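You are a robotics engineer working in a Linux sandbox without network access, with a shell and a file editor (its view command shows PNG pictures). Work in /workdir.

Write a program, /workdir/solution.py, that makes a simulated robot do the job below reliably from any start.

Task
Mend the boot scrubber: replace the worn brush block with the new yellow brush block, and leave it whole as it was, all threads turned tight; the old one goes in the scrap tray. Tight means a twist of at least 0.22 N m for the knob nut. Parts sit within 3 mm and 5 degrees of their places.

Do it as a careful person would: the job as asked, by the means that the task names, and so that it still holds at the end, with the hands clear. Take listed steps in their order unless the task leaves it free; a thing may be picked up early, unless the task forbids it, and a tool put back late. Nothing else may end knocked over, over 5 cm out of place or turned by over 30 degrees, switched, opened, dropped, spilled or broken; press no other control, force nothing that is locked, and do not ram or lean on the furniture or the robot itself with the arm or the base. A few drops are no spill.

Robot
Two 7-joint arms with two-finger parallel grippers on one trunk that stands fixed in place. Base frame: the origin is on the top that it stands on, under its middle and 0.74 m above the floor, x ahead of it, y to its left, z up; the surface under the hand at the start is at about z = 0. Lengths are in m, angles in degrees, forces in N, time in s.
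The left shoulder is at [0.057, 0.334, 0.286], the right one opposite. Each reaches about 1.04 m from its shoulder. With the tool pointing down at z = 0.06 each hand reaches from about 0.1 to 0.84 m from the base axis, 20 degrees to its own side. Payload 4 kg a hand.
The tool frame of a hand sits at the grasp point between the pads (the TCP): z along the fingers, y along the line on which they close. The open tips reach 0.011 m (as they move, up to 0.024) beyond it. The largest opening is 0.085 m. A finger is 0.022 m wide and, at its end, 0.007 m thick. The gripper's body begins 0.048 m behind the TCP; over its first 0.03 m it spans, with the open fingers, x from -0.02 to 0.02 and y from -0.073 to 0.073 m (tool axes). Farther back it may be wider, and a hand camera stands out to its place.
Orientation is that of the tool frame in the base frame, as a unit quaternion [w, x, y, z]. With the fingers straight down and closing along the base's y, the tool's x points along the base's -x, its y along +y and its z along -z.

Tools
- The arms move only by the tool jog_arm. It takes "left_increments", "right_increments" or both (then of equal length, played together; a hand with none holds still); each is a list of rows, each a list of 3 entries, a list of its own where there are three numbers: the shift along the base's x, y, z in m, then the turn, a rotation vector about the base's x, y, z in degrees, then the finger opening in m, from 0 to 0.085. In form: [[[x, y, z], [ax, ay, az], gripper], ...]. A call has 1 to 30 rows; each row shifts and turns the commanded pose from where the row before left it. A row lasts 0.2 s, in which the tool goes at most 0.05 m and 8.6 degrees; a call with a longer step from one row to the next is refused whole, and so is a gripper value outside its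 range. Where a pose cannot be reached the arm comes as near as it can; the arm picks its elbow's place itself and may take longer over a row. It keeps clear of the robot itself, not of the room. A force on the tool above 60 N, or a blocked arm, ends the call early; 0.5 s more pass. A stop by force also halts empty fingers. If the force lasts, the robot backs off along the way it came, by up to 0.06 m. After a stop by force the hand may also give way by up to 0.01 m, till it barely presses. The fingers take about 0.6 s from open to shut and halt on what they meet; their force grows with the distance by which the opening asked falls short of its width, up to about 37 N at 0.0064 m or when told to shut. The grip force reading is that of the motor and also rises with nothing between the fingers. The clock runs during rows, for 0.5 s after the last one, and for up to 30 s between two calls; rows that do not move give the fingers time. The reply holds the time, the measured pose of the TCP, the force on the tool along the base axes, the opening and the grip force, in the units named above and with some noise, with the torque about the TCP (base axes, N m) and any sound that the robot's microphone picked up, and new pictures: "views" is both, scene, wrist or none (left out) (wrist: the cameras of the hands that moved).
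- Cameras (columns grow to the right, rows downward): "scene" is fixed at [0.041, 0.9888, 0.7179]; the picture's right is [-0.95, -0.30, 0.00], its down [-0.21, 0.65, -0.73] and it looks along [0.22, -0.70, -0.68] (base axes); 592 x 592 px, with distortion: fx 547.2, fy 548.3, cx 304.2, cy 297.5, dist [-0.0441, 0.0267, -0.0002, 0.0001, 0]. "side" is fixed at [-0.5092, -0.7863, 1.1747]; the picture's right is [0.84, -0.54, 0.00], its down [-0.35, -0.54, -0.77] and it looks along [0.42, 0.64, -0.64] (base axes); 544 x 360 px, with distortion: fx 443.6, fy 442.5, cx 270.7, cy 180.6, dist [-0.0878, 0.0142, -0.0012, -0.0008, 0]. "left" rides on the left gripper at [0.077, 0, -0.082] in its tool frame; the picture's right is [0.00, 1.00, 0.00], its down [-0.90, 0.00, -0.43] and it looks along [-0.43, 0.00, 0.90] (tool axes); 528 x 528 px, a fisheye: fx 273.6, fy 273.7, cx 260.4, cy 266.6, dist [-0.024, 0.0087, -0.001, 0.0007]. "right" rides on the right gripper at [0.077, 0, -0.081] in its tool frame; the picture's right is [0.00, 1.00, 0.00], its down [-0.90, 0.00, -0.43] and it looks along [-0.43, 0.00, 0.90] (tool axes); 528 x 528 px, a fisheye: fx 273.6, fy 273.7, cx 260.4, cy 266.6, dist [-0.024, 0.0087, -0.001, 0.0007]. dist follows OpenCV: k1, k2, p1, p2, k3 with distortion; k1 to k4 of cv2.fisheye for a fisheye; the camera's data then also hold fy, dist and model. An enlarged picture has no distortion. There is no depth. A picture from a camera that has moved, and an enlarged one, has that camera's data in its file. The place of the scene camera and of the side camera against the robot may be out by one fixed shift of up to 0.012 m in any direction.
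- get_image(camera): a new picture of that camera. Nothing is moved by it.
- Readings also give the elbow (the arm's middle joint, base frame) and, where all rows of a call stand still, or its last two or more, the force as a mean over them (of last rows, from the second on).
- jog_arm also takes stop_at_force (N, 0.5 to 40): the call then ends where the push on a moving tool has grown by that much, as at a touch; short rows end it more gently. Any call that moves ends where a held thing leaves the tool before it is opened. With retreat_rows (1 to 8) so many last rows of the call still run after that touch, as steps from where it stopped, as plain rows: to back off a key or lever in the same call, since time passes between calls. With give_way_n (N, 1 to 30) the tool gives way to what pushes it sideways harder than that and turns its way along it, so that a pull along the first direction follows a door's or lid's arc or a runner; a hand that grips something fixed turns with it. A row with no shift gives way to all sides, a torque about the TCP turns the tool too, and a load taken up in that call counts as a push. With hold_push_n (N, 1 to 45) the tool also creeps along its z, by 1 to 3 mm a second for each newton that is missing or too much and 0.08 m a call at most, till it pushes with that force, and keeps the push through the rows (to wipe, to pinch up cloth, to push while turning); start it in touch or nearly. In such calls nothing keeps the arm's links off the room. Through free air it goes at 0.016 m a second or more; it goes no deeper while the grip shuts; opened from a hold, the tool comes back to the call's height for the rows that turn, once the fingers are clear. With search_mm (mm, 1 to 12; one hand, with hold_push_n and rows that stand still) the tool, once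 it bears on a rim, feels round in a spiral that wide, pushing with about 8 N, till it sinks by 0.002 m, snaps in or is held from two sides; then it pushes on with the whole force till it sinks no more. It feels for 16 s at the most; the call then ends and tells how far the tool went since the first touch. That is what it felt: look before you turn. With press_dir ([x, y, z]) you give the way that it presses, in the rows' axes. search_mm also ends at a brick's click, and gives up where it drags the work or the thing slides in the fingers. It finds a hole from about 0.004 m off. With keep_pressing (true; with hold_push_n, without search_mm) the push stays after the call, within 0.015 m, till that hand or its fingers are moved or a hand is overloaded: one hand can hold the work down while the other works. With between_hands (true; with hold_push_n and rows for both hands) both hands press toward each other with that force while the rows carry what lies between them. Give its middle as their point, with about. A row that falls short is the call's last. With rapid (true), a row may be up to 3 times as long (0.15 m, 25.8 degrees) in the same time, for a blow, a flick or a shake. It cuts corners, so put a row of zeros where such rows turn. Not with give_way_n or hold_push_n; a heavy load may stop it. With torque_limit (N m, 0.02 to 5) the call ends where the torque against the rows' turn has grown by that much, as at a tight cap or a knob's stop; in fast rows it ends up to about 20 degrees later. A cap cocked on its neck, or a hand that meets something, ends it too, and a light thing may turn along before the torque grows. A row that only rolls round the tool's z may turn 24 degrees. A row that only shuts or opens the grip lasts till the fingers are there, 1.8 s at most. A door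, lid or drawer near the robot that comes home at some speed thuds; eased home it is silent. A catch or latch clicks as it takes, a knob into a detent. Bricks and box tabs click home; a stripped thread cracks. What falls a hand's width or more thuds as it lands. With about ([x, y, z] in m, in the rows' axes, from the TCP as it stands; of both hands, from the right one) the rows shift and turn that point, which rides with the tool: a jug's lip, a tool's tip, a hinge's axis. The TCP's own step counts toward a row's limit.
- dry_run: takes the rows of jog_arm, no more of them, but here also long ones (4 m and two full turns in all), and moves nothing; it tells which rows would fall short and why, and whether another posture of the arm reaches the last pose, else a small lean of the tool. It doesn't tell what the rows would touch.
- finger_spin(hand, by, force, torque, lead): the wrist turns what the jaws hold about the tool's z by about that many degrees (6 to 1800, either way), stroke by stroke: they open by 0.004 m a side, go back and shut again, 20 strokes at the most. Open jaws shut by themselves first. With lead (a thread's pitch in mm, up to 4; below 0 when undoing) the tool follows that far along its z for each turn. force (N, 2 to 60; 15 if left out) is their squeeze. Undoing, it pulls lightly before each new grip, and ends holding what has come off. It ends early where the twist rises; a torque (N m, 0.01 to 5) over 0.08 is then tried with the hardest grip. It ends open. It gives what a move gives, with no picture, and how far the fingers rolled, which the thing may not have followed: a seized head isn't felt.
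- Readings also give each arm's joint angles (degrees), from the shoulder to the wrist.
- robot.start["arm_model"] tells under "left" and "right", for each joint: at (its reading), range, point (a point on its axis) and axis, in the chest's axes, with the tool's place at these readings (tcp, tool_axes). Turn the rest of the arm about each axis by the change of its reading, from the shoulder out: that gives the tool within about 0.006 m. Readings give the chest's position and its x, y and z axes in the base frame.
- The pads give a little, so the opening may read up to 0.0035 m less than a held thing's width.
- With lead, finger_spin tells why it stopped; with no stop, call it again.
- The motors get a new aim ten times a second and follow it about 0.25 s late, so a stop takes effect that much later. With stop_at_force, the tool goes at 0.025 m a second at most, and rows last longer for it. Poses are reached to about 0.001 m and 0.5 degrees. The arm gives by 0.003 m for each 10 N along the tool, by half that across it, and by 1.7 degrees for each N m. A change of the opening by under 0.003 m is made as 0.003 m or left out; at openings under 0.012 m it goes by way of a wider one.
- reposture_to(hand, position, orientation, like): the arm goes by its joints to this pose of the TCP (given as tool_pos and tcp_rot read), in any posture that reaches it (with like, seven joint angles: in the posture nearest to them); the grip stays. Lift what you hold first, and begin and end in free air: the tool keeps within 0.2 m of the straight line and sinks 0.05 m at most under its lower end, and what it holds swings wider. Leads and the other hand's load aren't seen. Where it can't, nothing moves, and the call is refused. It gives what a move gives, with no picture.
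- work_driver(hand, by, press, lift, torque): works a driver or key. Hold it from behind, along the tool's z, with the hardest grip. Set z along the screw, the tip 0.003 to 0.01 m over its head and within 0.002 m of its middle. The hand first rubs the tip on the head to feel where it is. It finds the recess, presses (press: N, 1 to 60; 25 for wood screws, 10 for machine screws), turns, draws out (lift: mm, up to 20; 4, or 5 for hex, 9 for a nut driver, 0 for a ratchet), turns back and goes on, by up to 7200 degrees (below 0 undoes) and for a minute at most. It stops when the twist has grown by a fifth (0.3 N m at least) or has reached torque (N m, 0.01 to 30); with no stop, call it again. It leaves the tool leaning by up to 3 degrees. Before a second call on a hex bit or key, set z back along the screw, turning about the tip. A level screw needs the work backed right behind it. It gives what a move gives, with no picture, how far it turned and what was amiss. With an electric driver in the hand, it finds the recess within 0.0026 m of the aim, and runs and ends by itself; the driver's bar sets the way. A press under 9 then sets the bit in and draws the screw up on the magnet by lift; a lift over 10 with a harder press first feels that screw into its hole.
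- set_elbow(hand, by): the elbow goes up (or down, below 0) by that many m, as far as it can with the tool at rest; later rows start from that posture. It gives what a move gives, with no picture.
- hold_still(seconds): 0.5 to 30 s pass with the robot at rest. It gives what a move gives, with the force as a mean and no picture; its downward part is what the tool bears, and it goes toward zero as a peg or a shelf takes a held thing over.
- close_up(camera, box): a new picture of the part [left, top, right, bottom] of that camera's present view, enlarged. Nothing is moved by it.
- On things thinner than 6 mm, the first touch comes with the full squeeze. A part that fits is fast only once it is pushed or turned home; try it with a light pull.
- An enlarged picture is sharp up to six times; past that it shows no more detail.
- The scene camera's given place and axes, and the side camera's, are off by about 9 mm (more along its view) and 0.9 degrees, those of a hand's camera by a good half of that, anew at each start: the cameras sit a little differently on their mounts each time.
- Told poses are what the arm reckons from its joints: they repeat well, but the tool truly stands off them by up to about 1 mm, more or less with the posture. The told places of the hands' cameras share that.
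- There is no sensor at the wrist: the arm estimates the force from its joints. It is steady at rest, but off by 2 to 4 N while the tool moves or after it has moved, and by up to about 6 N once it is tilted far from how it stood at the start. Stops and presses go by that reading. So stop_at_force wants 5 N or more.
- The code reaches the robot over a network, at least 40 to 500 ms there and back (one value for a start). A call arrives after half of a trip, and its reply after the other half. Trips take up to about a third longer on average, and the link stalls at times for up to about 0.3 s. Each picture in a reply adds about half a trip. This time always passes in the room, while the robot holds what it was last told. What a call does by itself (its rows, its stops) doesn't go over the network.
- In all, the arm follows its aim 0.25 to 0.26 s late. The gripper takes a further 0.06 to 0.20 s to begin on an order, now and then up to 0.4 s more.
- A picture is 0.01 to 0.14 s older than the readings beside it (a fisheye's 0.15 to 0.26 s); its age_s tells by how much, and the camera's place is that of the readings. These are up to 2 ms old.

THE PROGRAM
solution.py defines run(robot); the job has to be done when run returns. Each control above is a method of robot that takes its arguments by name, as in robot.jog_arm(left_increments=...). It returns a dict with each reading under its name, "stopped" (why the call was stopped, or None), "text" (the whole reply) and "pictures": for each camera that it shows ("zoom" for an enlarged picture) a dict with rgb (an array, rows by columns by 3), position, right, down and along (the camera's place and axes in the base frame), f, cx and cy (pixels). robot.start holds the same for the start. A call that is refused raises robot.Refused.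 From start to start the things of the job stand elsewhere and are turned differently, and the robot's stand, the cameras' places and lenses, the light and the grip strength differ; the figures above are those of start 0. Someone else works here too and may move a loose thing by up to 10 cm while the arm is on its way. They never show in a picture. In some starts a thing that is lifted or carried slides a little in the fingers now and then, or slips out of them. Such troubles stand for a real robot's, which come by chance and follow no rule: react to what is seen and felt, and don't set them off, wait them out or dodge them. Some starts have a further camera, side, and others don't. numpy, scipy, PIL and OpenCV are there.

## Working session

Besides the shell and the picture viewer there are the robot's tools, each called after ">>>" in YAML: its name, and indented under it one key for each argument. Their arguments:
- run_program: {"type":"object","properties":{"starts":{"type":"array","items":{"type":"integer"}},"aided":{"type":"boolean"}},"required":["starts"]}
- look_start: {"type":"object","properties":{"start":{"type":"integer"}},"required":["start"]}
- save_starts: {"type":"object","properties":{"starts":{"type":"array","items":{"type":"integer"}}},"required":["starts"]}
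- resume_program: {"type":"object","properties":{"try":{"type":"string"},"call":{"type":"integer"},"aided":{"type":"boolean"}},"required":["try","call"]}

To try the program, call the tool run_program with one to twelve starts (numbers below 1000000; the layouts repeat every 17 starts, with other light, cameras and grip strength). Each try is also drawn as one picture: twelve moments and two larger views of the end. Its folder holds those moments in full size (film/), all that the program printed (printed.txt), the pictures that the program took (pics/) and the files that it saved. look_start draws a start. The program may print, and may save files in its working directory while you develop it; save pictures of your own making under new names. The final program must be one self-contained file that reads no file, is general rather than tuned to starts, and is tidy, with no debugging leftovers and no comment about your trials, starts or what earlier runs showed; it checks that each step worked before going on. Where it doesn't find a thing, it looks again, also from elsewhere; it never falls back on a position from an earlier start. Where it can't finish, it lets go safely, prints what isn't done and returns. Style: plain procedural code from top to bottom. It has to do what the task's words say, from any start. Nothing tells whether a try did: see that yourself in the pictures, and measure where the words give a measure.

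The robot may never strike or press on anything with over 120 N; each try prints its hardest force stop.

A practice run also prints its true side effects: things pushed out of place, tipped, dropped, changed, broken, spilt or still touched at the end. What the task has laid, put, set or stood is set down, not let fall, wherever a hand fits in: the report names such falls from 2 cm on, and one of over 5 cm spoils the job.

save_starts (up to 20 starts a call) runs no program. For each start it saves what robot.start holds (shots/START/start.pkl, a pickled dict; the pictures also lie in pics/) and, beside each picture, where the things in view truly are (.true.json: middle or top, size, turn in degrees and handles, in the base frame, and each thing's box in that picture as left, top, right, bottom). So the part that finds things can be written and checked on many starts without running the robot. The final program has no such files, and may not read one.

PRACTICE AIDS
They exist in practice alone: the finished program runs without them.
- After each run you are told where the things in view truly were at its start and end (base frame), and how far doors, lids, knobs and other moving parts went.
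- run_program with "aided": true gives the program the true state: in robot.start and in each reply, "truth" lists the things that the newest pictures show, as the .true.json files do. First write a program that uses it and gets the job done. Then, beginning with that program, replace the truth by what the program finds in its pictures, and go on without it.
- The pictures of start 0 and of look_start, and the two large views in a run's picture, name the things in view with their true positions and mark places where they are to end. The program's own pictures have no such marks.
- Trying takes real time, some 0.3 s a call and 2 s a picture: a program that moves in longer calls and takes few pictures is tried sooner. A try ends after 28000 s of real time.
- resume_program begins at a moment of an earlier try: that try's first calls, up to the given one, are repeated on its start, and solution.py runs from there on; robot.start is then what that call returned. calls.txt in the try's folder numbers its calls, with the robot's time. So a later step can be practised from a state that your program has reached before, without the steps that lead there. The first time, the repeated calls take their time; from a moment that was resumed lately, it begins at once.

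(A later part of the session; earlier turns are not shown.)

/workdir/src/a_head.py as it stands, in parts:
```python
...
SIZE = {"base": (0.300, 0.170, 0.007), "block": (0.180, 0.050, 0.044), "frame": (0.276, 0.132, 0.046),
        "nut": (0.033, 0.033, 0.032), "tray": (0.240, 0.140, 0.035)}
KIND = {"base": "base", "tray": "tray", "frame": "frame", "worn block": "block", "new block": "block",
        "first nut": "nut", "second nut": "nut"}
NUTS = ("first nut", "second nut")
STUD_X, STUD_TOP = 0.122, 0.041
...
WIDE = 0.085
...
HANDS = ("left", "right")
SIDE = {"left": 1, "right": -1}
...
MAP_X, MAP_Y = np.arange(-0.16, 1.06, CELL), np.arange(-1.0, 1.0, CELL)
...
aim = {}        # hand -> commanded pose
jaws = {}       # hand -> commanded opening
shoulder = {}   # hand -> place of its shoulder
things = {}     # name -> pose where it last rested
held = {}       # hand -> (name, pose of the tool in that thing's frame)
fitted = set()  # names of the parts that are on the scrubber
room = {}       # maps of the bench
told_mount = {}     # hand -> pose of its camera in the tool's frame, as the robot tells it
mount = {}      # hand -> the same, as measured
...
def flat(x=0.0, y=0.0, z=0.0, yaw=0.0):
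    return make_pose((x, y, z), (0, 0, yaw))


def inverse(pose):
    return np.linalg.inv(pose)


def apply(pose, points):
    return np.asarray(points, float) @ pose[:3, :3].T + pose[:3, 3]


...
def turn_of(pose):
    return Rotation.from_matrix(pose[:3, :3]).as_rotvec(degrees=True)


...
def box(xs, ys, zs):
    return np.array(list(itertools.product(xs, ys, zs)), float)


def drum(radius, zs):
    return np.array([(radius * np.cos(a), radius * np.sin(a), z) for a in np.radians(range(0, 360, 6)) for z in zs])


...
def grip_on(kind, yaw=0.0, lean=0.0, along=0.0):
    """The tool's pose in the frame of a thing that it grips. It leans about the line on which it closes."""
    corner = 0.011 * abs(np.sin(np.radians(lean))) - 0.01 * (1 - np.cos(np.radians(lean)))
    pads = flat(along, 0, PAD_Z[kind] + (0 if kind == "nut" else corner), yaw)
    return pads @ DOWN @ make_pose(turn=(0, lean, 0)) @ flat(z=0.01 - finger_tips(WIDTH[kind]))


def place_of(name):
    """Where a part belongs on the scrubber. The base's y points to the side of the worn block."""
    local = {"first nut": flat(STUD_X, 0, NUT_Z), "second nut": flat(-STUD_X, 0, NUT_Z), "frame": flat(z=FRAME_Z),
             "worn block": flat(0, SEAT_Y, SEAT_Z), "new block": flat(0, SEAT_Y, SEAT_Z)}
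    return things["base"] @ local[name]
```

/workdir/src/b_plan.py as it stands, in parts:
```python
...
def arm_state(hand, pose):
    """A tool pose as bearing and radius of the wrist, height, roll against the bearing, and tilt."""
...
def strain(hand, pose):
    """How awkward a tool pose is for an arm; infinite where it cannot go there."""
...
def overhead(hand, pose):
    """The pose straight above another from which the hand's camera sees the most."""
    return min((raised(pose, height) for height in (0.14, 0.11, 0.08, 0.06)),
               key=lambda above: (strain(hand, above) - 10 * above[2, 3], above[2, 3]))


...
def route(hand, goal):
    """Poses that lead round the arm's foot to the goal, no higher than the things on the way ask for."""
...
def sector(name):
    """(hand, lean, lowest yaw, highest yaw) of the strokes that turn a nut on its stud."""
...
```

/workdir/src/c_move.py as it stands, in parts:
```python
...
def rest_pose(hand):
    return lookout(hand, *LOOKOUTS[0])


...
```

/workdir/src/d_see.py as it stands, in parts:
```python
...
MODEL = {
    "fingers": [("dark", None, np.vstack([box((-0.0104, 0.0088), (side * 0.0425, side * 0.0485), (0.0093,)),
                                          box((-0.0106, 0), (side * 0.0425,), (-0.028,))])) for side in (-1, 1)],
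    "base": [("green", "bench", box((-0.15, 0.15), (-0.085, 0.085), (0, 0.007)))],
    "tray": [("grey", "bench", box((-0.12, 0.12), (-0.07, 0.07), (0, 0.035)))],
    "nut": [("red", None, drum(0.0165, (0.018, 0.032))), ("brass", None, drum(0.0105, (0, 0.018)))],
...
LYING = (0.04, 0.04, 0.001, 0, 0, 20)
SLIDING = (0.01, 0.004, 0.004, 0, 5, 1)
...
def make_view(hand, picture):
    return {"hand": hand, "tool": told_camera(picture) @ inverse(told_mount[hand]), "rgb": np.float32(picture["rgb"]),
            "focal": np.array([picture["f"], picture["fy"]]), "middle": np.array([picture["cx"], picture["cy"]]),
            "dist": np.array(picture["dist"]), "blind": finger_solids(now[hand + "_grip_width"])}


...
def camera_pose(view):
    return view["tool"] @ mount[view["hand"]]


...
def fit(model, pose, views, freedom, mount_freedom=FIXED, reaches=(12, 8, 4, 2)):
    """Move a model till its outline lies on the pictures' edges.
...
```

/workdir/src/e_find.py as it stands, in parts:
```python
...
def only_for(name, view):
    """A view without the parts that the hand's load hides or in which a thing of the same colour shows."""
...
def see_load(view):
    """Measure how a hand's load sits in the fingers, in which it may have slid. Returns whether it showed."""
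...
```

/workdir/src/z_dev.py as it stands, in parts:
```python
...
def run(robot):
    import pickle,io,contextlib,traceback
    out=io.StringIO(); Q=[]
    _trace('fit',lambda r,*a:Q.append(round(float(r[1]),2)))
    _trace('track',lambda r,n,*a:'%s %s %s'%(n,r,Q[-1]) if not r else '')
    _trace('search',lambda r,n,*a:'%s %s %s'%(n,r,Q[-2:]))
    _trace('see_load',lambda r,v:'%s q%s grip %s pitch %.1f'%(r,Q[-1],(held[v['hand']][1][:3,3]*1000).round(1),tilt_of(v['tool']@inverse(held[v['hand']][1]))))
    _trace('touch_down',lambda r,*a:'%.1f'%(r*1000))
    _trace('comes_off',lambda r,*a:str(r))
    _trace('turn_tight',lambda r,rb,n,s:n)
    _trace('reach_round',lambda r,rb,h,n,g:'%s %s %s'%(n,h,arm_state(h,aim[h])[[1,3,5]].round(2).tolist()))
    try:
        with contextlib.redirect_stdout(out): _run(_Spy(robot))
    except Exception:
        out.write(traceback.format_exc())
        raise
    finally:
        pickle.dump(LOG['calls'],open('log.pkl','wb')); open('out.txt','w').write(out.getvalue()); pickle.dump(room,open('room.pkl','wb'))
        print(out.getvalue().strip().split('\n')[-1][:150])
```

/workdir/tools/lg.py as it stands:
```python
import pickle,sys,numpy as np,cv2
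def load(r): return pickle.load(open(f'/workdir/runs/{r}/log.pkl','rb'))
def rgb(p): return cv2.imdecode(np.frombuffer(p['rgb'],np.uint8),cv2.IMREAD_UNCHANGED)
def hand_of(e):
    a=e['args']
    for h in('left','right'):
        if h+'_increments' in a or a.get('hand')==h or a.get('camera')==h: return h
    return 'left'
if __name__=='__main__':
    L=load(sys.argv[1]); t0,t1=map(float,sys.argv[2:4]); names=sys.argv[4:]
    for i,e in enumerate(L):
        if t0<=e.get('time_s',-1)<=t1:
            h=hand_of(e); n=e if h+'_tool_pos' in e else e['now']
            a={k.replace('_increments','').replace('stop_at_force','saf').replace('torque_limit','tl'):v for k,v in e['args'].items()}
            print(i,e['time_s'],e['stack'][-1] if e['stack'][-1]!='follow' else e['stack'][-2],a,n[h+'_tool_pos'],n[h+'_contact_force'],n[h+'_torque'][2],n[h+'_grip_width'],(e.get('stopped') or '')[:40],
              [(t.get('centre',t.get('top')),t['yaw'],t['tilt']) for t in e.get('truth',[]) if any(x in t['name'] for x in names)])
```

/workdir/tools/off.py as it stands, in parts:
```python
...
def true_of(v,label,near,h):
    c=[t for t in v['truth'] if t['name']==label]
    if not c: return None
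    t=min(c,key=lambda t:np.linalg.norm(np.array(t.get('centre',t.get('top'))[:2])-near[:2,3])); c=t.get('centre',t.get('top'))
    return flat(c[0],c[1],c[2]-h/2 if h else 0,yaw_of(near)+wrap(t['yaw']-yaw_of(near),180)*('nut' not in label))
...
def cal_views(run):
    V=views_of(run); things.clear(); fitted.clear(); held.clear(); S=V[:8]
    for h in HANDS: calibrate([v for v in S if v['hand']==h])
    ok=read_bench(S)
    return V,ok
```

View /workdir/view/a.png

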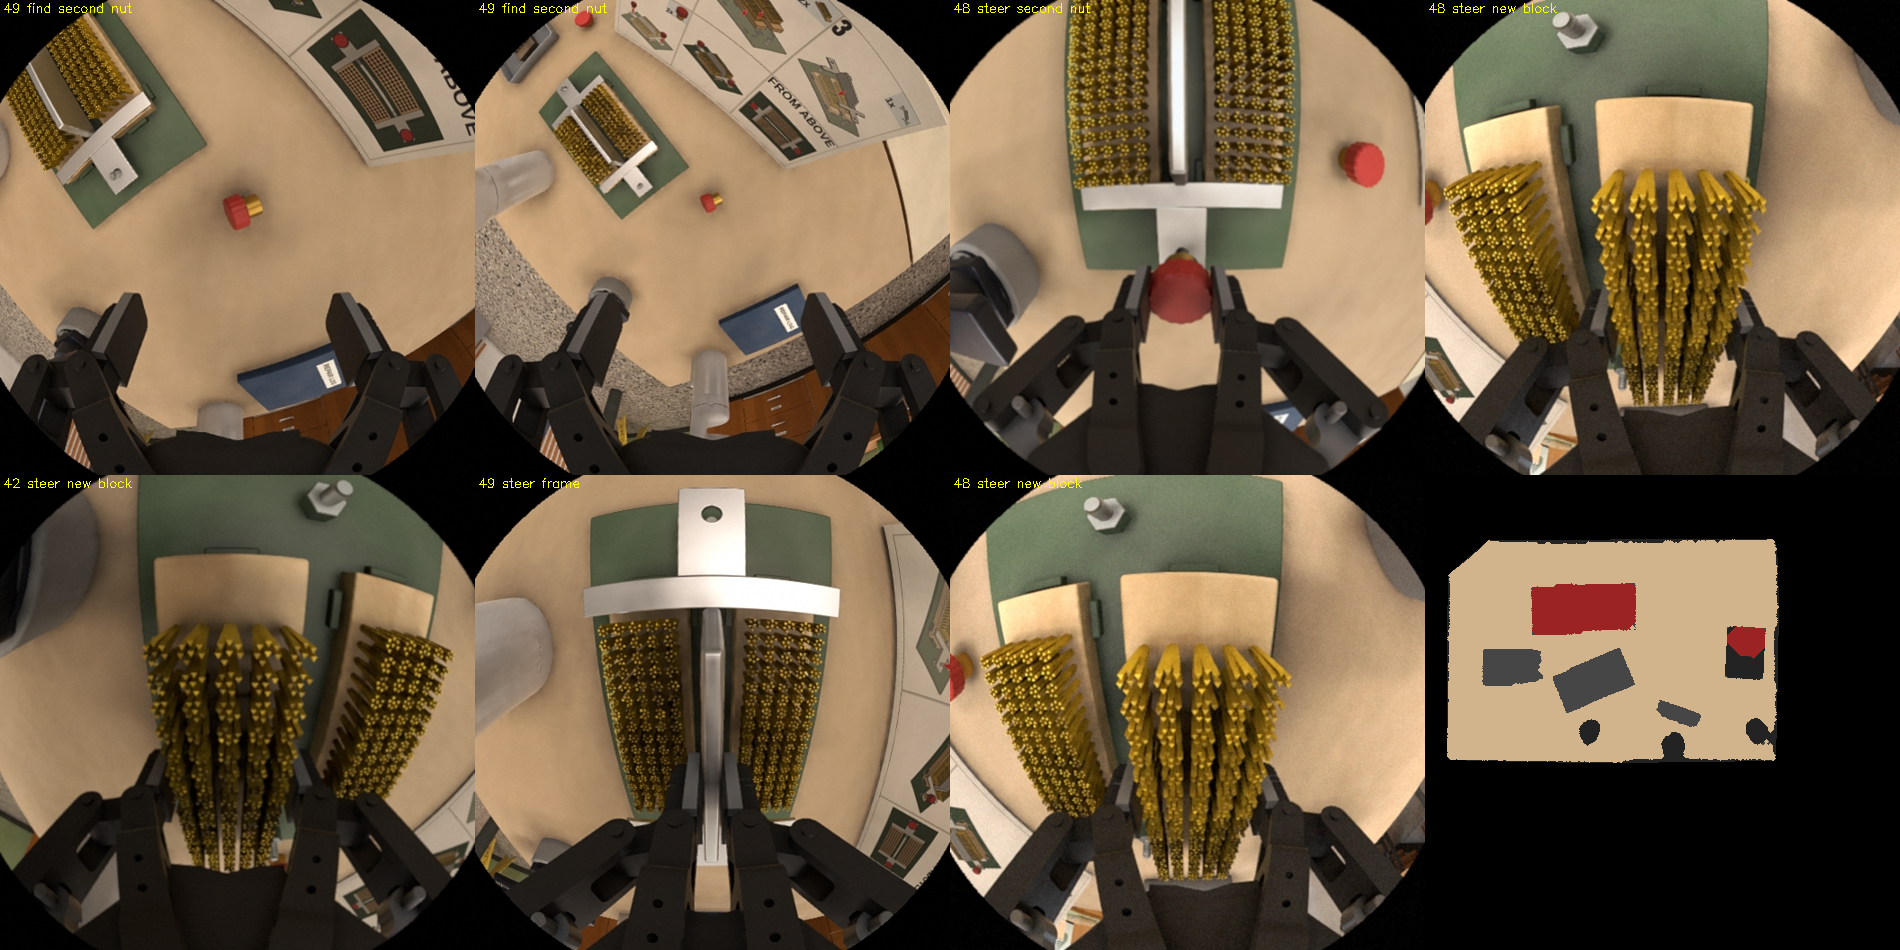

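```bash
cd /workdir && cat >> tools/off.py <<'E'
_L={}
def at(run,i):
    "restore the program's state at call i; returns the view of the last picture up to there"
    if run not in _L: _L.clear(); _L[run]=load(run); room.update(pickle.load(open(f'/workdir/runs/{run}/room.pkl','rb')))
    L=_L[run]; j=max(k for k in range(i+1) if 'pics' in L[k]); e=L[j]
    for h in HANDS: shoulder[h]=np.array([0.058,0.333*SIDE[h],0.2858]); jaws[h]=WIDE
    for n in ('things','held','aim','fitted','mount','told_mount','bench_colour','now'): globals()[n].clear(); globals()[n].update(e[n])
    h=hand_of(e); p=dict(e['pics'][h]); p['rgb']=rgb(p); v=make_view(h,p); v.update(truth=e.get('truth'),i=j,label=e['label'])
    return v
LAB={'first nut':'knob nut','second nut':'knob nut','frame':'clamp frame','worn block':'worn brush block','new block':'yellow brush block','base':'scrubber base','tray':'scrap tray'}
E
cat > /tmp/a.py <<'E'
exec(open('/workdir/tools/off.py').read())
np.set_printoptions(precision=3)
r='008_start45'; room['to tall']=np.zeros((len(MAP_X),len(MAP_Y))); V,ok=cal_views(r); fitted.update([*NUTS,'frame','worn block'])
for n in fitted: things[n]=place_of(n)
room.update(pickle.load(open(f'/workdir/runs/{r}/room.pkl','rb')))
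for h in HANDS: aim[h]=rest_pose(h); jaws[h]=WIDE
h,l,lo,hi=sector('first nut'); print(h,l,lo,hi)
for P in (things['first nut'],flat(*things['first nut'][:3,3])):
    g=overhead(h,P@grip_on('nut',(lo+hi)/2,l)); print(arm_state(h,g),strain(h,g))
print(len(route(h,g)))
for r in ['008_start%d'%k for k in (48,34,35,36,37,38,39,41,47)]:
  L=load(r); ids=[i for i,e in enumerate(L) if 'pics' in e and e['label'].startswith('steer') and 'nut' in e['label']][3::4]
  for i in ids[:1]+ids[-1:]:
    v=at(r,i); h=v['hand']; n=held[h][0]; T=v['tool']; R=T[:3,:3].T
    B=true_of(v,'scrubber base',things['base'],0); p,q=fit(MODEL['base'],things['base'],[only_for('base',v)],LYING); p2,q2=fit(MODEL['open base'],things['base'],[only_for('base',v)],LYING)
    s=[STUD_X*(1 if n==NUTS[0] else -1),0,0]; see_load(v); N=T@inverse(held[h][1]); NT=true_of(v,'knob nut',N,.032)
    d=mount[h]@inverse(told_mount[h])
    print(r[-2:],h[0],'stud',(R@(apply(p,s)-apply(B,s))*1000).round(1),'q%.2f %.2f'%(q,q2),'nut',(R@(N[:3,3]-NT[:3,3])*1000).round(1),'cam',((mount[h]-told_mount[h])[:3,3]*1000).round(1),turn_of(d).round(2),'camx',round(apply(inverse(B),camera_pose(v)[:3,3])[0]*np.sign(s[0]),2))
E
python3 /tmp/a.py
```

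```text
left -22 -24.9133812594702 95.0866187405298
[ 75.847   0.169   0.125  73.079   0.    -22.      0.   ] inf
[ 35.087   0.298   0.175   0.      0.    -22.      0.   ] 0.0
20
48 r stud [ 1.7 -1.8 -0.7] q0.66 0.29 nut [-1.1 -0.2  1.8] cam [ 1.1  3.9 -6.9] [0.79 0.24 0.42] camx 0.04
48 r stud [-0.6 -1.8  0.3] q0.94 0.65 nut [-0.  -1.2  1.1] cam [ 1.1  3.9 -6.9] [0.79 0.24 0.42] camx 0.2
34 r stud [0.2 0.2 0.4] q0.57 0.49 nut [-0.6  0.4  1.1] cam [-1.  -0.6 -5.6] [-0.11  0.78  0.25] camx 0.06
34 r stud [-0.6  0.8 -0. ] q0.72 0.64 nut [-0.9  0.5 -0. ] cam [-1.  -0.6 -5.6] [-0.11  0.78  0.25] camx 0.19
35 l stud [-0.4 -0.1 -0.1] q0.57 0.42 nut [-1.   0.2  1.2] cam [-5.9 -5.4 -7.8] [-0.24 -0.13 -0.14] camx 0.05
35 l stud [-1.3  0.  -0.1] q0.69 0.65 nut [-0.4  0.4  0.5] cam [-5.9 -5.4 -7.8] [-0.24 -0.13 -0.14] camx 0.19
36 r stud [ 0.5 -0.1 -0.2] q0.70 0.43 nut [-0.7 -0.3  0.4] cam [ 2.6 -1.8  3.9] [-0.62 -0.1  -0.29] camx 0.04
36 l stud [ 0.2  0.8 -0.4] q0.66 0.63 nut [-0.   0.1  0.6] cam [-6.6  1.5  8.4] [-0.38  0.38 -0.58] camx 0.16
37 r stud [ 0.1  0.1 -0.7] q0.74 0.32 nut [-0.4  0.   0.6] cam [-3.9 -8.8 -3.8] [-0.18 -0.41 -0.06] camx 0.05
37 l stud [-1.1  1.4 -0.2] q0.74 0.66 nut [-0.9  0.5 -0.5] cam [-5.9 -2.9  0.9] [ 0.32  0.23 -0.1 ] camx 0.18
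38 l stud [-0.9  0.7  0.7] q0.58 0.57 nut [-1.   0.5  1.8] cam [-5.9 -7.1  0.4] [-0.65  0.73  0.38] camx 0.11
38 l stud [ 0.4  0.1 -0.4] q0.57 0.60 nut [-1.7 -0.4  1. ] cam [-5.9 -7.1  0.4] [-0.65  0.73  0.38] camx 0.13
39 l stud [ 0.5 -0.1  0.3] q0.55 0.48 nut [-1.2 -0.2  0.8] cam [-2.8 -1.2 14.6] [-0.73 -0.03 -0.47] camx 0.06
39 l stud [-0.6  0.   0.3] q0.70 0.64 nut [-0.8 -0.5  1.1] cam [-2.8 -1.2 14.6] [-0.73 -0.03 -0.47] camx 0.19
41 l stud [-0.7  1.8 -0.3] q0.72 0.67 nut [-0.3  0.4  1.2] cam [-0.   0.8 -1.7] [-1.06 -0.14 -0.47] camx 0.19
41 l stud [ 1.5  1.4 -0.4] q0.57 0.48 nut [-0.9  0.3  1. ] cam [-0.   0.8 -1.7] [-1.06 -0.14 -0.47] camx 0.05
47 l stud [ 0.4  0.3 -0. ] q0.54 0.48 nut [-1.  -0.1  0.6] cam [-4.1  2.8  8.1] [-0.11 -0.08 -0.09] camx 0.06
47 l stud [-0.7 -0.2 -0.2] q0.95 0.79 nut [-0.7  0.   0.3] cam [-4.1  2.8  8.1] [-0.11 -0.08 -0.09] camx 0.19
```

```bash
cd /workdir && cat > tools/tq.py <<'E'
# torque traces of turn_tight, with the nut's true turn where truth is logged
import sys; sys.path.insert(0,'/workdir/tools')
from lg import *
for r in sys.argv[1:]:
    L=load(r); out=''; last=None; y0=None
    for e in L:
        if 'tighten' in e['stack'] and 'turn_tight' in e['stack'] and e['call']=='jog_arm':
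            h=hand_of(e); ns=[t for t in e.get('truth',[]) if t['name']=='knob nut']
            y=min(ns,key=lambda t:np.linalg.norm(np.array(t['centre'][:2])-e[h+'_tool_pos'][:2]))['yaw'] if ns else 0
            if e['label'][-10:]!=last: out+='\n  '; last=e['label'][-10:]; y0=y
            if e[h+'_grip_width']<0.04 and e['stack'][-1]=='follow':
                d=round((y0-y+20)%360-20); y0=y
                out+=('|%s'%('S' if e['stopped'] else '') if 'torque_limit' in e['args'] else ' ')+('%d:'%d if ns else '')+('%.2f'%e[h+'_torque'][2]).replace('0.','.')
    print(r,out)
E
python3 tools/tq.py 008_start{34,35,36,37,38,39,41,47,48}
cat > /tmp/a.py <<'E'
exec(open('/workdir/tools/off.py').read())
VS=[]
for r in ['008_start%d'%k for k in (48,34,35,36,37,38,39,41,47,49)]:
  L=load(r); ids=[i for i,e in enumerate(L) if 'pics' in e and e['label'].startswith('steer') and 'block' not in e['label']][3::4]
  for i in ids[:2]+ids[-1:]:
    v=at(r,i); h=v['hand']; n=held[h][0]; T=v['tool']; R=T[:3,:3].T; o=[]
    B=true_of(v,'scrubber base',things['base'],0); s=[STUD_X*(1 if n==NUTS[0] else -1)*(n!='frame'),0,0]; u=only_for('base',v)
    for b in (0,.001,.002):
        M=[('green','bench',np.vstack([box((-.15,.15),(-.085,.085),(b,.007-b)),box((-.15+b,.15-b),(-.085+b,.085-b),(0,.007))]))]
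        p,q=fit(M,things['base'],[u],LYING); o+=[*(R@(apply(p,s)-apply(B,s))*1000)]
    N=T@inverse(held[h][1]); NT=true_of(v,LAB[n],N,SIZE[KIND[n]][2])
    for rr,b in ((.0165,0),(.0163,0),(.0165,.001)):
        M=[('red',None,np.vstack([drum(rr,(.018+b,.032-b)),drum(rr-b,(.018,.032))])),MODEL['nut'][1]] if n!='frame' else MODEL['frame']
        p,q=fit(M,N,[only_for(n,v)],SLIDING); o+=[*(R@(p[:3,3]-NT[:3,3])*1000)]
    VS.append((n=='frame' and 2 or int(apply(inverse(B),camera_pose(v)[:3,3])[0]*np.sign(s[0])>.12),o))
np.set_printoptions(precision=1)
for k in (0,1,2):
    a=np.array([o for kk,o in VS if kk==k]); print(k,len(a),a.mean(0),'\n    ',a.std(0),'rel sd',(a[:,3:6]-a[:,15:18]).std(0))
E
python3 /tmp/a.py
```

```text
008_start34 
  |150:-.04|61:.01|S97:-.06 0:.70 0:.58 1:.56
  |S2:-.34 2:.60 3:.38 2:.41 3:.50 2:.62 3:.56
  |S-3:-.14 3:.06 1:.76 0:.68 0:.64
008_start35 
  |146:.01|64:.06 3:.07|S94:.10 0:.79 0:.65 0:.26
  |S1:-.30 1:.50 2:.41 2:.50 3:.61 2:.80
  |S-1:.13 1:.46 0:.82 0:.70
008_start36 
  |150:.14|60:.08|S96:.00 2:.67 0:.80 0:.85
  |S5:-.17 1:.64 3:.50 3:.41 3:.51 3:.79
  |S-4:-.12 2:.33 2:.67 0:.94
008_start37 
  |150:.12|60:.12|S94:-.16 2:.25 0:.44 0:.92 0:.87
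  |S2:.13 2:.55 2:.70 3:.62
  |S-4:-.08 2:.22 2:.48 0:.21 0:.39 0:.63 0:.82
008_start38 
  |147:-.05|63:-.16 3:-.21|S58:-.06 2:.09 3:.05 3:.00 3:.01 3:.04 3:.10 3:.04 3:.15 3:.03 3:.09 3:-.09 3:.18|S-1:-.27 2:.08 2:.32 0:.49 0:.62 0:.56
  |S2:.03 2:.44 2:.52 3:.56 3:.53 2:.62
  |S-4:-.24 2:-.22 2:.04 0:.09 0:.32 0:.63 0:.62 0:.62
008_start39 
  |149:.24|61:.29|S23:.12 2:.24 3:.15 3:.08 3:.07 3:.22 4:.19 2:.11 4:.23 3:.16 3:.05 3:.24 3:.19|S28:.12 2:.42 4:.43 2:.57 0:1.16
  |S1:-.16 2:.60 2:.76 3:.56
  |S-4:.31 3:.37 1:.89 0:1.10
008_start41 
  |150:.15|S126:.34 3:.27 3:.24 3:.08 3:.14 2:.41 3:.32 3:.32 3:.00|S4:.10 3:.57 0:1.16
  |S2:-.05 1:.38 3:.70 3:.68
  |S-4:.18 2:.33 2:.86 0:.79
008_start47 
  |149:.13|60:.14|S93:-.12 1:.59 0:.61 0:.57
  |S1:-.50 1:.42 2:.78 3:.70
  |S-1:.05 1:.44 0:.64 0:.54 0:.40 0:.41 0:.48 0:.71 0:.84
008_start48 
  |150:-.08|45:.10|147:.14|S3:-.29 1:.12 1:.37 2:.15 3:.24 2:.20 2:.36 3:.45 3:.33 2:.36 2:.71 3:.39 2:.50|S-1:-.42 0:.28 3:.48 2:.53 2:.80
  |S3:-.10 1:.65 3:.40 2:.42 3:.71 2:.53
  |S-3:-.73 0:.28 0:.23 0:.57 0:.61 2:.67
0 9 [ 0.4  0.  -0.1  0.4  0.1 -0.9  0.2  0.1 -1.4 -0.9  0.1  1.  -0.5  0.1  0.3  0.3  0.  -1.4] 
     [0.8 0.8 0.4 0.7 0.8 0.6 0.7 0.8 0.8 0.2 0.3 0.5 0.2 0.3 0.4 0.2 0.3 0.4] rel sd [0.8 0.8 0.5]
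1 9 [-0.5  0.3 -0.1 -0.2  0.3 -0.6  0.1  0.3 -0.7 -0.6 -0.   0.6 -0.3 -0.  -0.1  0.5 -0.  -1.8] 
     [0.5 1.  0.3 0.4 1.  0.2 0.4 1.1 0.5 0.5 0.5 0.5 0.5 0.5 0.6 0.5 0.5 0.5] rel sd [0.8 0.7 0.5]
2 12 [ 0.7 -0.1 -0.1  0.7 -0.1 -1.   0.8 -0.1 -1.8 -0.1  0.2  1.5 -0.1  0.2  1.5 -0.1  0.2  1.5] 
     [0.5 1.  0.4 0.5 1.  0.4 0.5 0.9 0.3 0.4 0.5 0.8 0.4 0.5 0.8 0.4 0.5 0.8] rel sd [0.4 0.9 0.9]
```

```bash
cd /workdir && wc -l src/*.py && cat src/a_head.py src/b_plan.py
```

```text
  167 src/a_head.py
  221 src/b_plan.py
   99 src/c_move.py
  233 src/d_see.py
  189 src/e_find.py
  329 src/f_job.py
   51 src/z_dev.py
 1289 total
"""Mend the boot scrubber: nuts off, frame off, change the worn brush block, frame on, nuts tight.

Poses are 4 x 4 matrices in the base frame. A thing's own frame lies in the middle of its underside,
with x along its length. Lengths are in m, angles in degrees.
"""
import itertools

import cv2
import numpy as np
from scipy import ndimage
from scipy.optimize import least_squares
from scipy.spatial.transform import Rotation

# The parts.
SIZE = {"base": (0.300, 0.170, 0.007), "block": (0.180, 0.050, 0.044), "frame": (0.276, 0.132, 0.046),
        "nut": (0.033, 0.033, 0.032), "tray": (0.240, 0.140, 0.035)}
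KIND = {"base": "base", "tray": "tray", "frame": "frame", "worn block": "block", "new block": "block",
        "first nut": "nut", "second nut": "nut"}
NUTS = ("first nut", "second nut")
STUD_X, STUD_TOP = 0.122, 0.041
SEAT_Y, SEAT_Z, FRAME_Z, NUT_Z, TRAY_FLOOR = 0.039, 0.007, 0.025, 0.029, 0.004
LEAD, THREAD = 0.00125 / 360, 0.0072    # a nut's travel for each degree, and from the thread's start to its seat
TIGHT = 0.55    # N m; well over what is asked, since the arm only estimates the twist

# How each kind is gripped: its width there, the height of the pads on it, the opening round it.
WIDTH = {"block": 0.050, "frame": 0.008, "nut": 0.033}
PAD_Z = {"block": 0.014, "frame": 0.038, "nut": 0.024}
OPENING = {"block": 0.062, "frame": 0.026, "nut": 0.046}
WIDE = 0.085

# The heights over its place at which each kind is clear of the scrubber, and at which it meets its guides.
HOVER = {"block": 0.06, "frame": 0.048, "nut": 0.036}
MOUTH = {"block": 0.007, "frame": 0.016, "nut": 0.005}
ATTEMPTS = 6

# The robot.
HANDS = ("left", "right")
SIDE = {"left": 1, "right": -1}
WRIST = 0.3095
UPPER_ARM, FOREARM = 0.4208, 0.3144
NEAREST, FARTHEST = 0.252, 0.727
HAND_BALLS = np.array([[0, 0.045, -0.06, 0.025], [0, -0.045, -0.06, 0.025], [0, 0, -0.11, 0.047],
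                       [0, 0, -0.17, 0.05], [0, 0, -0.24, 0.05], [0, 0, -0.31, 0.06],
                       [0.085, 0, -0.097, 0.025], [-0.052, 0, -0.10, 0.03],
                       [0.06, 0.03, -0.16, 0.028], [0.06, -0.03, -0.16, 0.028]])
MAST = [((0, 0, 0), (0, 0, 0.04), 0.05), ((-0.085, 0, 0.115), (0.05, 0, 0.115), 0.028),
        ((-0.01, 0, 0.12), (-0.2, 0, 0.9), 0.018)]
HIGH = 0.37

# Where the hands look at the bench from: bearing (outward) and radius from the shoulder.
LOOKOUTS = [(70, 0.41), (22, 0.42), (-20, 0.56), (-64, 0.41)]
MORE_LOOKOUTS = [(48, 0.50), (0, 0.44), (-42, 0.42), (-56, 0.52)]

# The map of the bench.
CELL = 0.004
MAP_X, MAP_Y = np.arange(-0.16, 1.06, CELL), np.arange(-1.0, 1.0, CELL)
TALL = 0.28

now = {}        # the newest readings
aim = {}        # hand -> commanded pose
jaws = {}       # hand -> commanded opening
shoulder = {}   # hand -> place of its shoulder
things = {}     # name -> pose where it last rested
held = {}       # hand -> (name, pose of the tool in that thing's frame)
fitted = set()  # names of the parts that are on the scrubber
room = {}       # maps of the bench
told_mount = {}     # hand -> pose of its camera in the tool's frame, as the robot tells it
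mount = {}      # hand -> the same, as measured
bench_colour = {}   # hand -> the bench's colour in its camera


class Trouble(Exception):
    """A step did not work."""


# ---------------------------------------------------------------- poses

def wrap(angle, period=360):
    return (angle + period / 2) % period - period / 2


def make_pose(position=(0, 0, 0), turn=(0, 0, 0)):
    pose = np.eye(4)
    pose[:3, :3] = cv2.Rodrigues(np.radians(np.array(turn, float)))[0]
    pose[:3, 3] = position
    return pose


def flat(x=0.0, y=0.0, z=0.0, yaw=0.0):
    return make_pose((x, y, z), (0, 0, yaw))


def inverse(pose):
    return np.linalg.inv(pose)


def apply(pose, points):
    return np.asarray(points, float) @ pose[:3, :3].T + pose[:3, 3]


def raised(pose, by):
    return flat(z=by) @ pose


def turn_of(pose):
    return Rotation.from_matrix(pose[:3, :3]).as_rotvec(degrees=True)


def yaw_of(pose):
    return np.degrees(np.arctan2(pose[1, 0], pose[0, 0]))


def tilt_of(pose):
    return np.degrees(np.arccos(np.clip(pose[2, 2], -1, 1)))


def apart(a, b):
    return np.linalg.norm(a[:2, 3] - b[:2, 3])


def differ(a, b, distance, angle):
    return apart(a, b) > distance or abs(yaw_of(inverse(a) @ b)) > angle


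def level(pose, z):
    return flat(*pose[:2, 3], z, yaw_of(pose))


def box(xs, ys, zs):
    return np.array(list(itertools.product(xs, ys, zs)), float)


def drum(radius, zs):
    return np.array([(radius * np.cos(a), radius * np.sin(a), z) for a in np.radians(range(0, 360, 6)) for z in zs])


def grid(xs, ys, z=0.0):
    return np.stack([*np.meshgrid(xs, ys, indexing="ij"), np.full((len(xs), len(ys)), z)], -1)


def tool_pose(hand):
    w, x, y, z = now[hand + "_tcp_rot"]
    return make_pose(now[hand + "_tool_pos"], Rotation.from_quat([x, y, z, w]).as_rotvec(degrees=True))


DOWN = make_pose(turn=(180, 0, 0))


def finger_tips(opening):
    """How far the finger tips reach beyond the TCP."""
    return np.sqrt(0.057 ** 2 - (opening / 2 - 0.0063) ** 2) - 0.0327


def grip_on(kind, yaw=0.0, lean=0.0, along=0.0):
    """The tool's pose in the frame of a thing that it grips. It leans about the line on which it closes."""
    corner = 0.011 * abs(np.sin(np.radians(lean))) - 0.01 * (1 - np.cos(np.radians(lean)))
    pads = flat(along, 0, PAD_Z[kind] + (0 if kind == "nut" else corner), yaw)
    return pads @ DOWN @ make_pose(turn=(0, lean, 0)) @ flat(z=0.01 - finger_tips(WIDTH[kind]))


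def place_of(name):
    """Where a part belongs on the scrubber. The base's y points to the side of the worn block."""
    local = {"first nut": flat(STUD_X, 0, NUT_Z), "second nut": flat(-STUD_X, 0, NUT_Z), "frame": flat(z=FRAME_Z),
             "worn block": flat(0, SEAT_Y, SEAT_Z), "new block": flat(0, SEAT_Y, SEAT_Z)}
    return things["base"] @ local[name]


# ---------------------------------------------------------------- reach and room

def arm_state(hand, pose):
    """A tool pose as bearing and radius of the wrist, height, roll against the bearing, and tilt."""
    wrist = pose[:3, 3] - WRIST * pose[:3, 2] - shoulder[hand]
    bearing = np.degrees(np.arctan2(wrist[1], wrist[0]))
    yaw = np.degrees(np.arctan2(pose[0, 1], -pose[1, 1]))
    tilt = turn_of(inverse(flat(yaw=yaw) @ DOWN) @ pose)
    return np.array([bearing, np.hypot(wrist[0], wrist[1]), pose[2, 3], wrap(yaw - bearing), *tilt])


def state_pose(hand, state):
    bearing, radius, height, roll = state[:4]
    pose = flat(yaw=bearing + roll) @ DOWN @ make_pose(turn=state[4:])
    wrist = shoulder[hand][:2] + radius * np.array([np.cos(np.radians(bearing)), np.sin(np.radians(bearing))])
    pose[:3, 3] = [*(wrist + WRIST * pose[:2, 2]), height]
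    return pose


def arm_shape(hand, pose):
    """The wrist's distance from the shoulder, and the upper arm's lean, with the elbow up."""
    wrist = pose[:3, 3] - WRIST * pose[:3, 2] - shoulder[hand]
    stretch = np.linalg.norm(wrist)
    cosine = (UPPER_ARM ** 2 + stretch ** 2 - FOREARM ** 2) / (2 * UPPER_ARM * stretch)
    return stretch, np.degrees(np.arccos(wrist[2] / stretch) - np.arccos(min(cosine, 1)))


def on_map(layer, points):
    points = np.asarray(points)
    rows = np.clip(np.rint((points[..., 0] - MAP_X[0]) / CELL).astype(int), 0, len(MAP_X) - 1)
    columns = np.clip(np.rint((points[..., 1] - MAP_Y[0]) / CELL).astype(int), 0, len(MAP_Y) - 1)
    return layer[rows, columns]


def hand_room(hand, pose):
    """The gap between the hand and the tall things: the mast, the arms' feet and what stands on the bench."""
    centres, radii = apply(pose, HAND_BALLS[:, :3]), HAND_BALLS[:, 3]
    return (tall_gap(hand, centres) - radii).min()


def tall_gap(hand, points):
    gap = np.hypot(on_map(room["to tall"], points), np.maximum(points[:, 2] - TALL, 0))
    feet = [((*shoulder[h][:2], 0), (*shoulder[h][:2], 0.3 if h == hand else 0.7), 0.052) for h in HANDS]
    for start, end, radius in MAST + feet:
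        start, axis = np.array(start), np.subtract(end, start)
        share = np.clip((points - start) @ axis / (axis @ axis), 0, 1)
        gap = np.minimum(gap, np.linalg.norm(points - start - share[:, None] * axis, axis=1) - radius)
    return gap


def low_gap(points, without=()):
    """The distance of points from the things of the job."""
    boxes = [(pose, SIZE[KIND[name]]) for name, pose in things.items() if name not in without]
    if "base" in things:
        boxes += [(things["base"], (0.184, 0.132, 0.052)), (things["base"], (0.26, 0.02, STUD_TOP))]
    gap = np.full(len(points), 1.0)
    for pose, size in boxes:
        half = np.array(size) / 2
        outside = np.abs(apply(inverse(pose), points) - [0, 0, half[2]]) - half
        gap = np.minimum(gap, np.linalg.norm(np.maximum(outside, 0), axis=1))
    return gap


def underside(kind):
    length, width, _ = SIZE[kind]
    return np.array([(x, y, 0) for x in np.linspace(-length / 2, length / 2, int(length / 0.025) + 2)
                     for y in np.linspace(-width / 2, width / 2, int(width / 0.025) + 2)])


def strain(hand, pose):
    """How awkward a tool pose is for an arm; infinite where it cannot go there."""
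    stretch, upper = arm_shape(hand, pose)
    if not NEAREST < stretch < FARTHEST or upper < 5:   # An upright upper arm may flip over.
        return np.inf
    bearing, radius, _, roll = arm_state(hand, pose)[:4]
    if radius < 0.16 or abs(bearing) > 125 or abs(roll) > 150.5:
        return np.inf
    gap, centres = hand_room(hand, pose), apply(pose, HAND_BALLS[:, :3])
    if gap < 0.006 or (np.minimum(centres[:, 2], low_gap(centres)) < HAND_BALLS[:, 3]).any():
        return np.inf
    return (max(0, 0.03 - gap) * 120 + max(0, 0.28 - stretch) * 40 + max(0, stretch - 0.68) * 30
            + max(0, 12 - upper) / 6 + (roll / 110) ** 4)


def column_strain(hand, pose, height):
    """The strain of coming down on a pose from above."""
    low = strain(hand, pose)
    return low if low == np.inf else max(low, *(strain(hand, raised(pose, height * s)) for s in (0.5, 1)))


def overhead(hand, pose):
    """The pose straight above another from which the hand's camera sees the most."""
    return min((raised(pose, height) for height in (0.14, 0.11, 0.08, 0.06)),
               key=lambda above: (strain(hand, above) - 10 * above[2, 3], above[2, 3]))


def detours(hand, goal):
    """Ways to a goal, the shortest first: straight, or by a swing at another radius, height or roll."""
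    first, last = arm_state(hand, aim[hand]), arm_state(hand, goal)
    low = min(first[2], last[2])
    scale, ways = [np.radians(max(first[1], last[1])), 1, 1, 0.003, 0.003, 0.003, 0.003], []
    for lift, ramp, *swing_at in itertools.product((0, 0.015, 0.03, 0.045, 0.06, 0.09, 0.14), (0.3, 0),
                                                   (np.nan, 0.24, 0.27, 0.3, 0.33, 0.37, 0.42, 0.5, 0.6),
                                                   (np.nan, low, HIGH), (np.nan, 0, -80, 80)):
        corners = first + np.outer([0, ramp, 1 - ramp, 1], last - first)
        corners[1:3, 1:4] = np.where(np.isnan(swing_at), corners[1:3, 1:4], swing_at)
        corners[:, 2] = np.maximum(corners[:, 2], low + lift)
        lengths = np.linalg.norm(np.diff(corners, axis=0) * scale, axis=1)
        ways.append((lengths.sum() / 2 + lift + 3 * corners[:, 2].max() * (hand in held), corners, lengths))
    for cost, corners, lengths in sorted(ways, key=lambda way: way[0]):
        states = np.vstack([corners[:1]] + [np.linspace(start, end, int(length / 0.024) + 2)[1:]
                                            for start, end, length in zip(corners, corners[1:], lengths)])
        ceiling = (shoulder[hand][2] - WRIST * np.cos(np.radians(states[:, 5]))
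                   + np.sqrt(np.maximum(FARTHEST ** 2 - states[:, 1] ** 2, 0)))
        states[:, 2] = np.minimum(states[:, 2], ceiling)
        yield cost, states


def route(hand, goal):
    """Poses that lead round the arm's foot to the goal, no higher than the things on the way ask for."""
    span = max(jaws[hand], now[hand + "_grip_width"]) / 2 + 0.01
    low_points, without = box((-0.011, 0.011), (-span, 0, span), (0.024,)), ()
    if hand in held:
        name, grip = held[hand]
        low_points, without = np.vstack([low_points, apply(inverse(grip), underside(KIND[name]))]), (name,)

    def room_at(pose):
        return min(hand_room(hand, pose), tall_gap(hand, apply(pose, low_points)).min())

    wanted = min(0.037, room_at(aim[hand]), room_at(goal)) - 0.002
    least_upper, best = min(4, arm_shape(hand, aim[hand])[1] - 1), (np.inf, None)
    for cost, states in detours(hand, goal):
        if cost >= best[0]:
            break
        tightest = 0
        for state in np.vstack([states[start::7] for start in (0, 4, 2, 6, 1, 3, 5)]):
            pose = state_pose(hand, state)
            (stretch, upper), gap = arm_shape(hand, pose), room_at(pose)
            tightest = max(tightest, 8 * (wanted - gap), 0.015 * (11 - upper))
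            if (cost + tightest >= best[0] or not NEAREST - 0.004 < stretch < FARTHEST + 0.003 or upper < least_upper
                    or gap < min(0.004, wanted) or low_gap(apply(pose, low_points), without).min() < 0.013):
                break
        else:
            best = (cost + tightest, states)
    if best[1] is None:
        raise Trouble(f"the {hand} hand has no free way")
    return [state_pose(hand, state) for state in best[1]] + [goal]


def grips(kind):
    """The ways to grip a kind of thing, each with what it costs."""
    yaws = range(0, 360, 30) if kind == "nut" else (0, 180)
    alongs = {"nut": (0,), "frame": (0,), "block": (0, -0.02, 0.02, -0.038, 0.038)}[kind]
    return [(abs(lean) / 6 + abs(along) * 70, grip_on(kind, yaw, lean, along))
            for yaw in yaws for lean in (0, -8, 8, -15, 15, -22, 22, -30, 30) for along in alongs]


def way_to_take(name, goals=()):
    """The hand and the grip that best take a thing where it lies, if possible such that they reach one of the goals."""
    kind, best = KIND[name], (np.inf, None)
    fingers = np.vstack(finger_solids(OPENING[kind]))
    for (cost, grip), hand in itertools.product(sorted(grips(kind), key=lambda way: way[0]), HANDS):
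        pose = things[name] @ grip
        if name not in fitted:
            cost += 500 * max(0, 0.008 - low_gap(apply(pose, fingers), (name,)).min())
        if cost < best[0]:
            cost += column_strain(hand, pose, 0.08) + 0.3 * is_resting(hand)
        if goals and cost < best[0]:
            cost += min(50, *(column_strain(hand, goal @ grip, HOVER[kind]) for goal in goals))
        if cost < best[0]:
            best = (cost, (hand, grip))
    if best[1] is None:
        raise Trouble(f"no hand can take the {name}")
    return best[1]


def free_spot(name, hand, grip, for_both=False):
    """A bare place on the bench, near the thing, where this hand can set it down."""
    kind, source = KIND[name], things[name]
    spots = np.array([(x, y, 0) for x in np.arange(0.08, 0.8, 0.02) for y in np.arange(-0.8, 0.8, 0.02)])
    radii = {h: np.linalg.norm(spots[:, :2] - shoulder[h][:2], axis=1) for h in HANDS}
    costs = 10 * np.linalg.norm(spots[:, :2] - source[:2, 3], axis=1)
    for h in HANDS if for_both else (hand,):
        costs += (200 if for_both else 20) * np.maximum(0, np.abs(radii[h] - 0.47) - 0.15)
    costs += 30 * np.maximum(0, 0.22 - spots[:, 0])
    usable = (on_map(room["to foreign"], spots) > SIZE[kind][1] / 2 + 0.02) & (low_gap(spots, (name,)) > 0.04)
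    outline, best = underside(kind), (np.inf, None)
    for index in sorted(np.flatnonzero(usable), key=costs.__getitem__):
        if costs[index] > best[0]:
            break
        for turn in (0, -20, 20, -45, 45, -70, 70, -90, 90, -120, 120):
            spot = flat(*spots[index], yaw_of(source) + turn)
            points = apply(spot, outline)
            margin = min(on_map(room["to foreign"], points).min(), low_gap(points, (name,)).min(),
                         tall_gap(hand, points + [0, 0, 0.1]).min())
            if margin > (0.035 if kind == "nut" else 0.02):
                cost = (costs[index] + abs(turn) / 200 + 60 * max(0, 0.04 - margin)
                        + column_strain(hand, spot @ grip, 0.12))
                if cost < best[0]:
                    best = (cost, spot)
    if best[1] is None:
        raise Trouble(f"there is no room for the {name}")
    return best[1]


def sector(name):
    """(hand, lean, lowest yaw, highest yaw) of the strokes that turn a nut on its stud."""
    axis, best = flat(*place_of(name)[:3, 3]), (np.inf, None)
    for hand, lean in itertools.product(HANDS, (0, -8, 8, -15, 15, -22, 22, -30, 30)):
        yaws = arm_state(hand, axis @ DOWN)[0] + np.arange(-150, 151, 15)
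        strains = [column_strain(hand, axis @ grip_on("nut", yaw, lean), 0.05) for yaw in yaws]
        for low, high in itertools.combinations(range(len(yaws)), 2):
            if 3 <= high - low <= 14:
                cost = abs(lean) / 4 + max(strains[low:high + 1]) + 60 / (high - low)
                if cost < best[0]:
                    best = (cost, (hand, lean, yaws[low], yaws[high]))
    if best[1] is None:
        raise Trouble(f"no hand can turn the {name}")
    return best[1]
```

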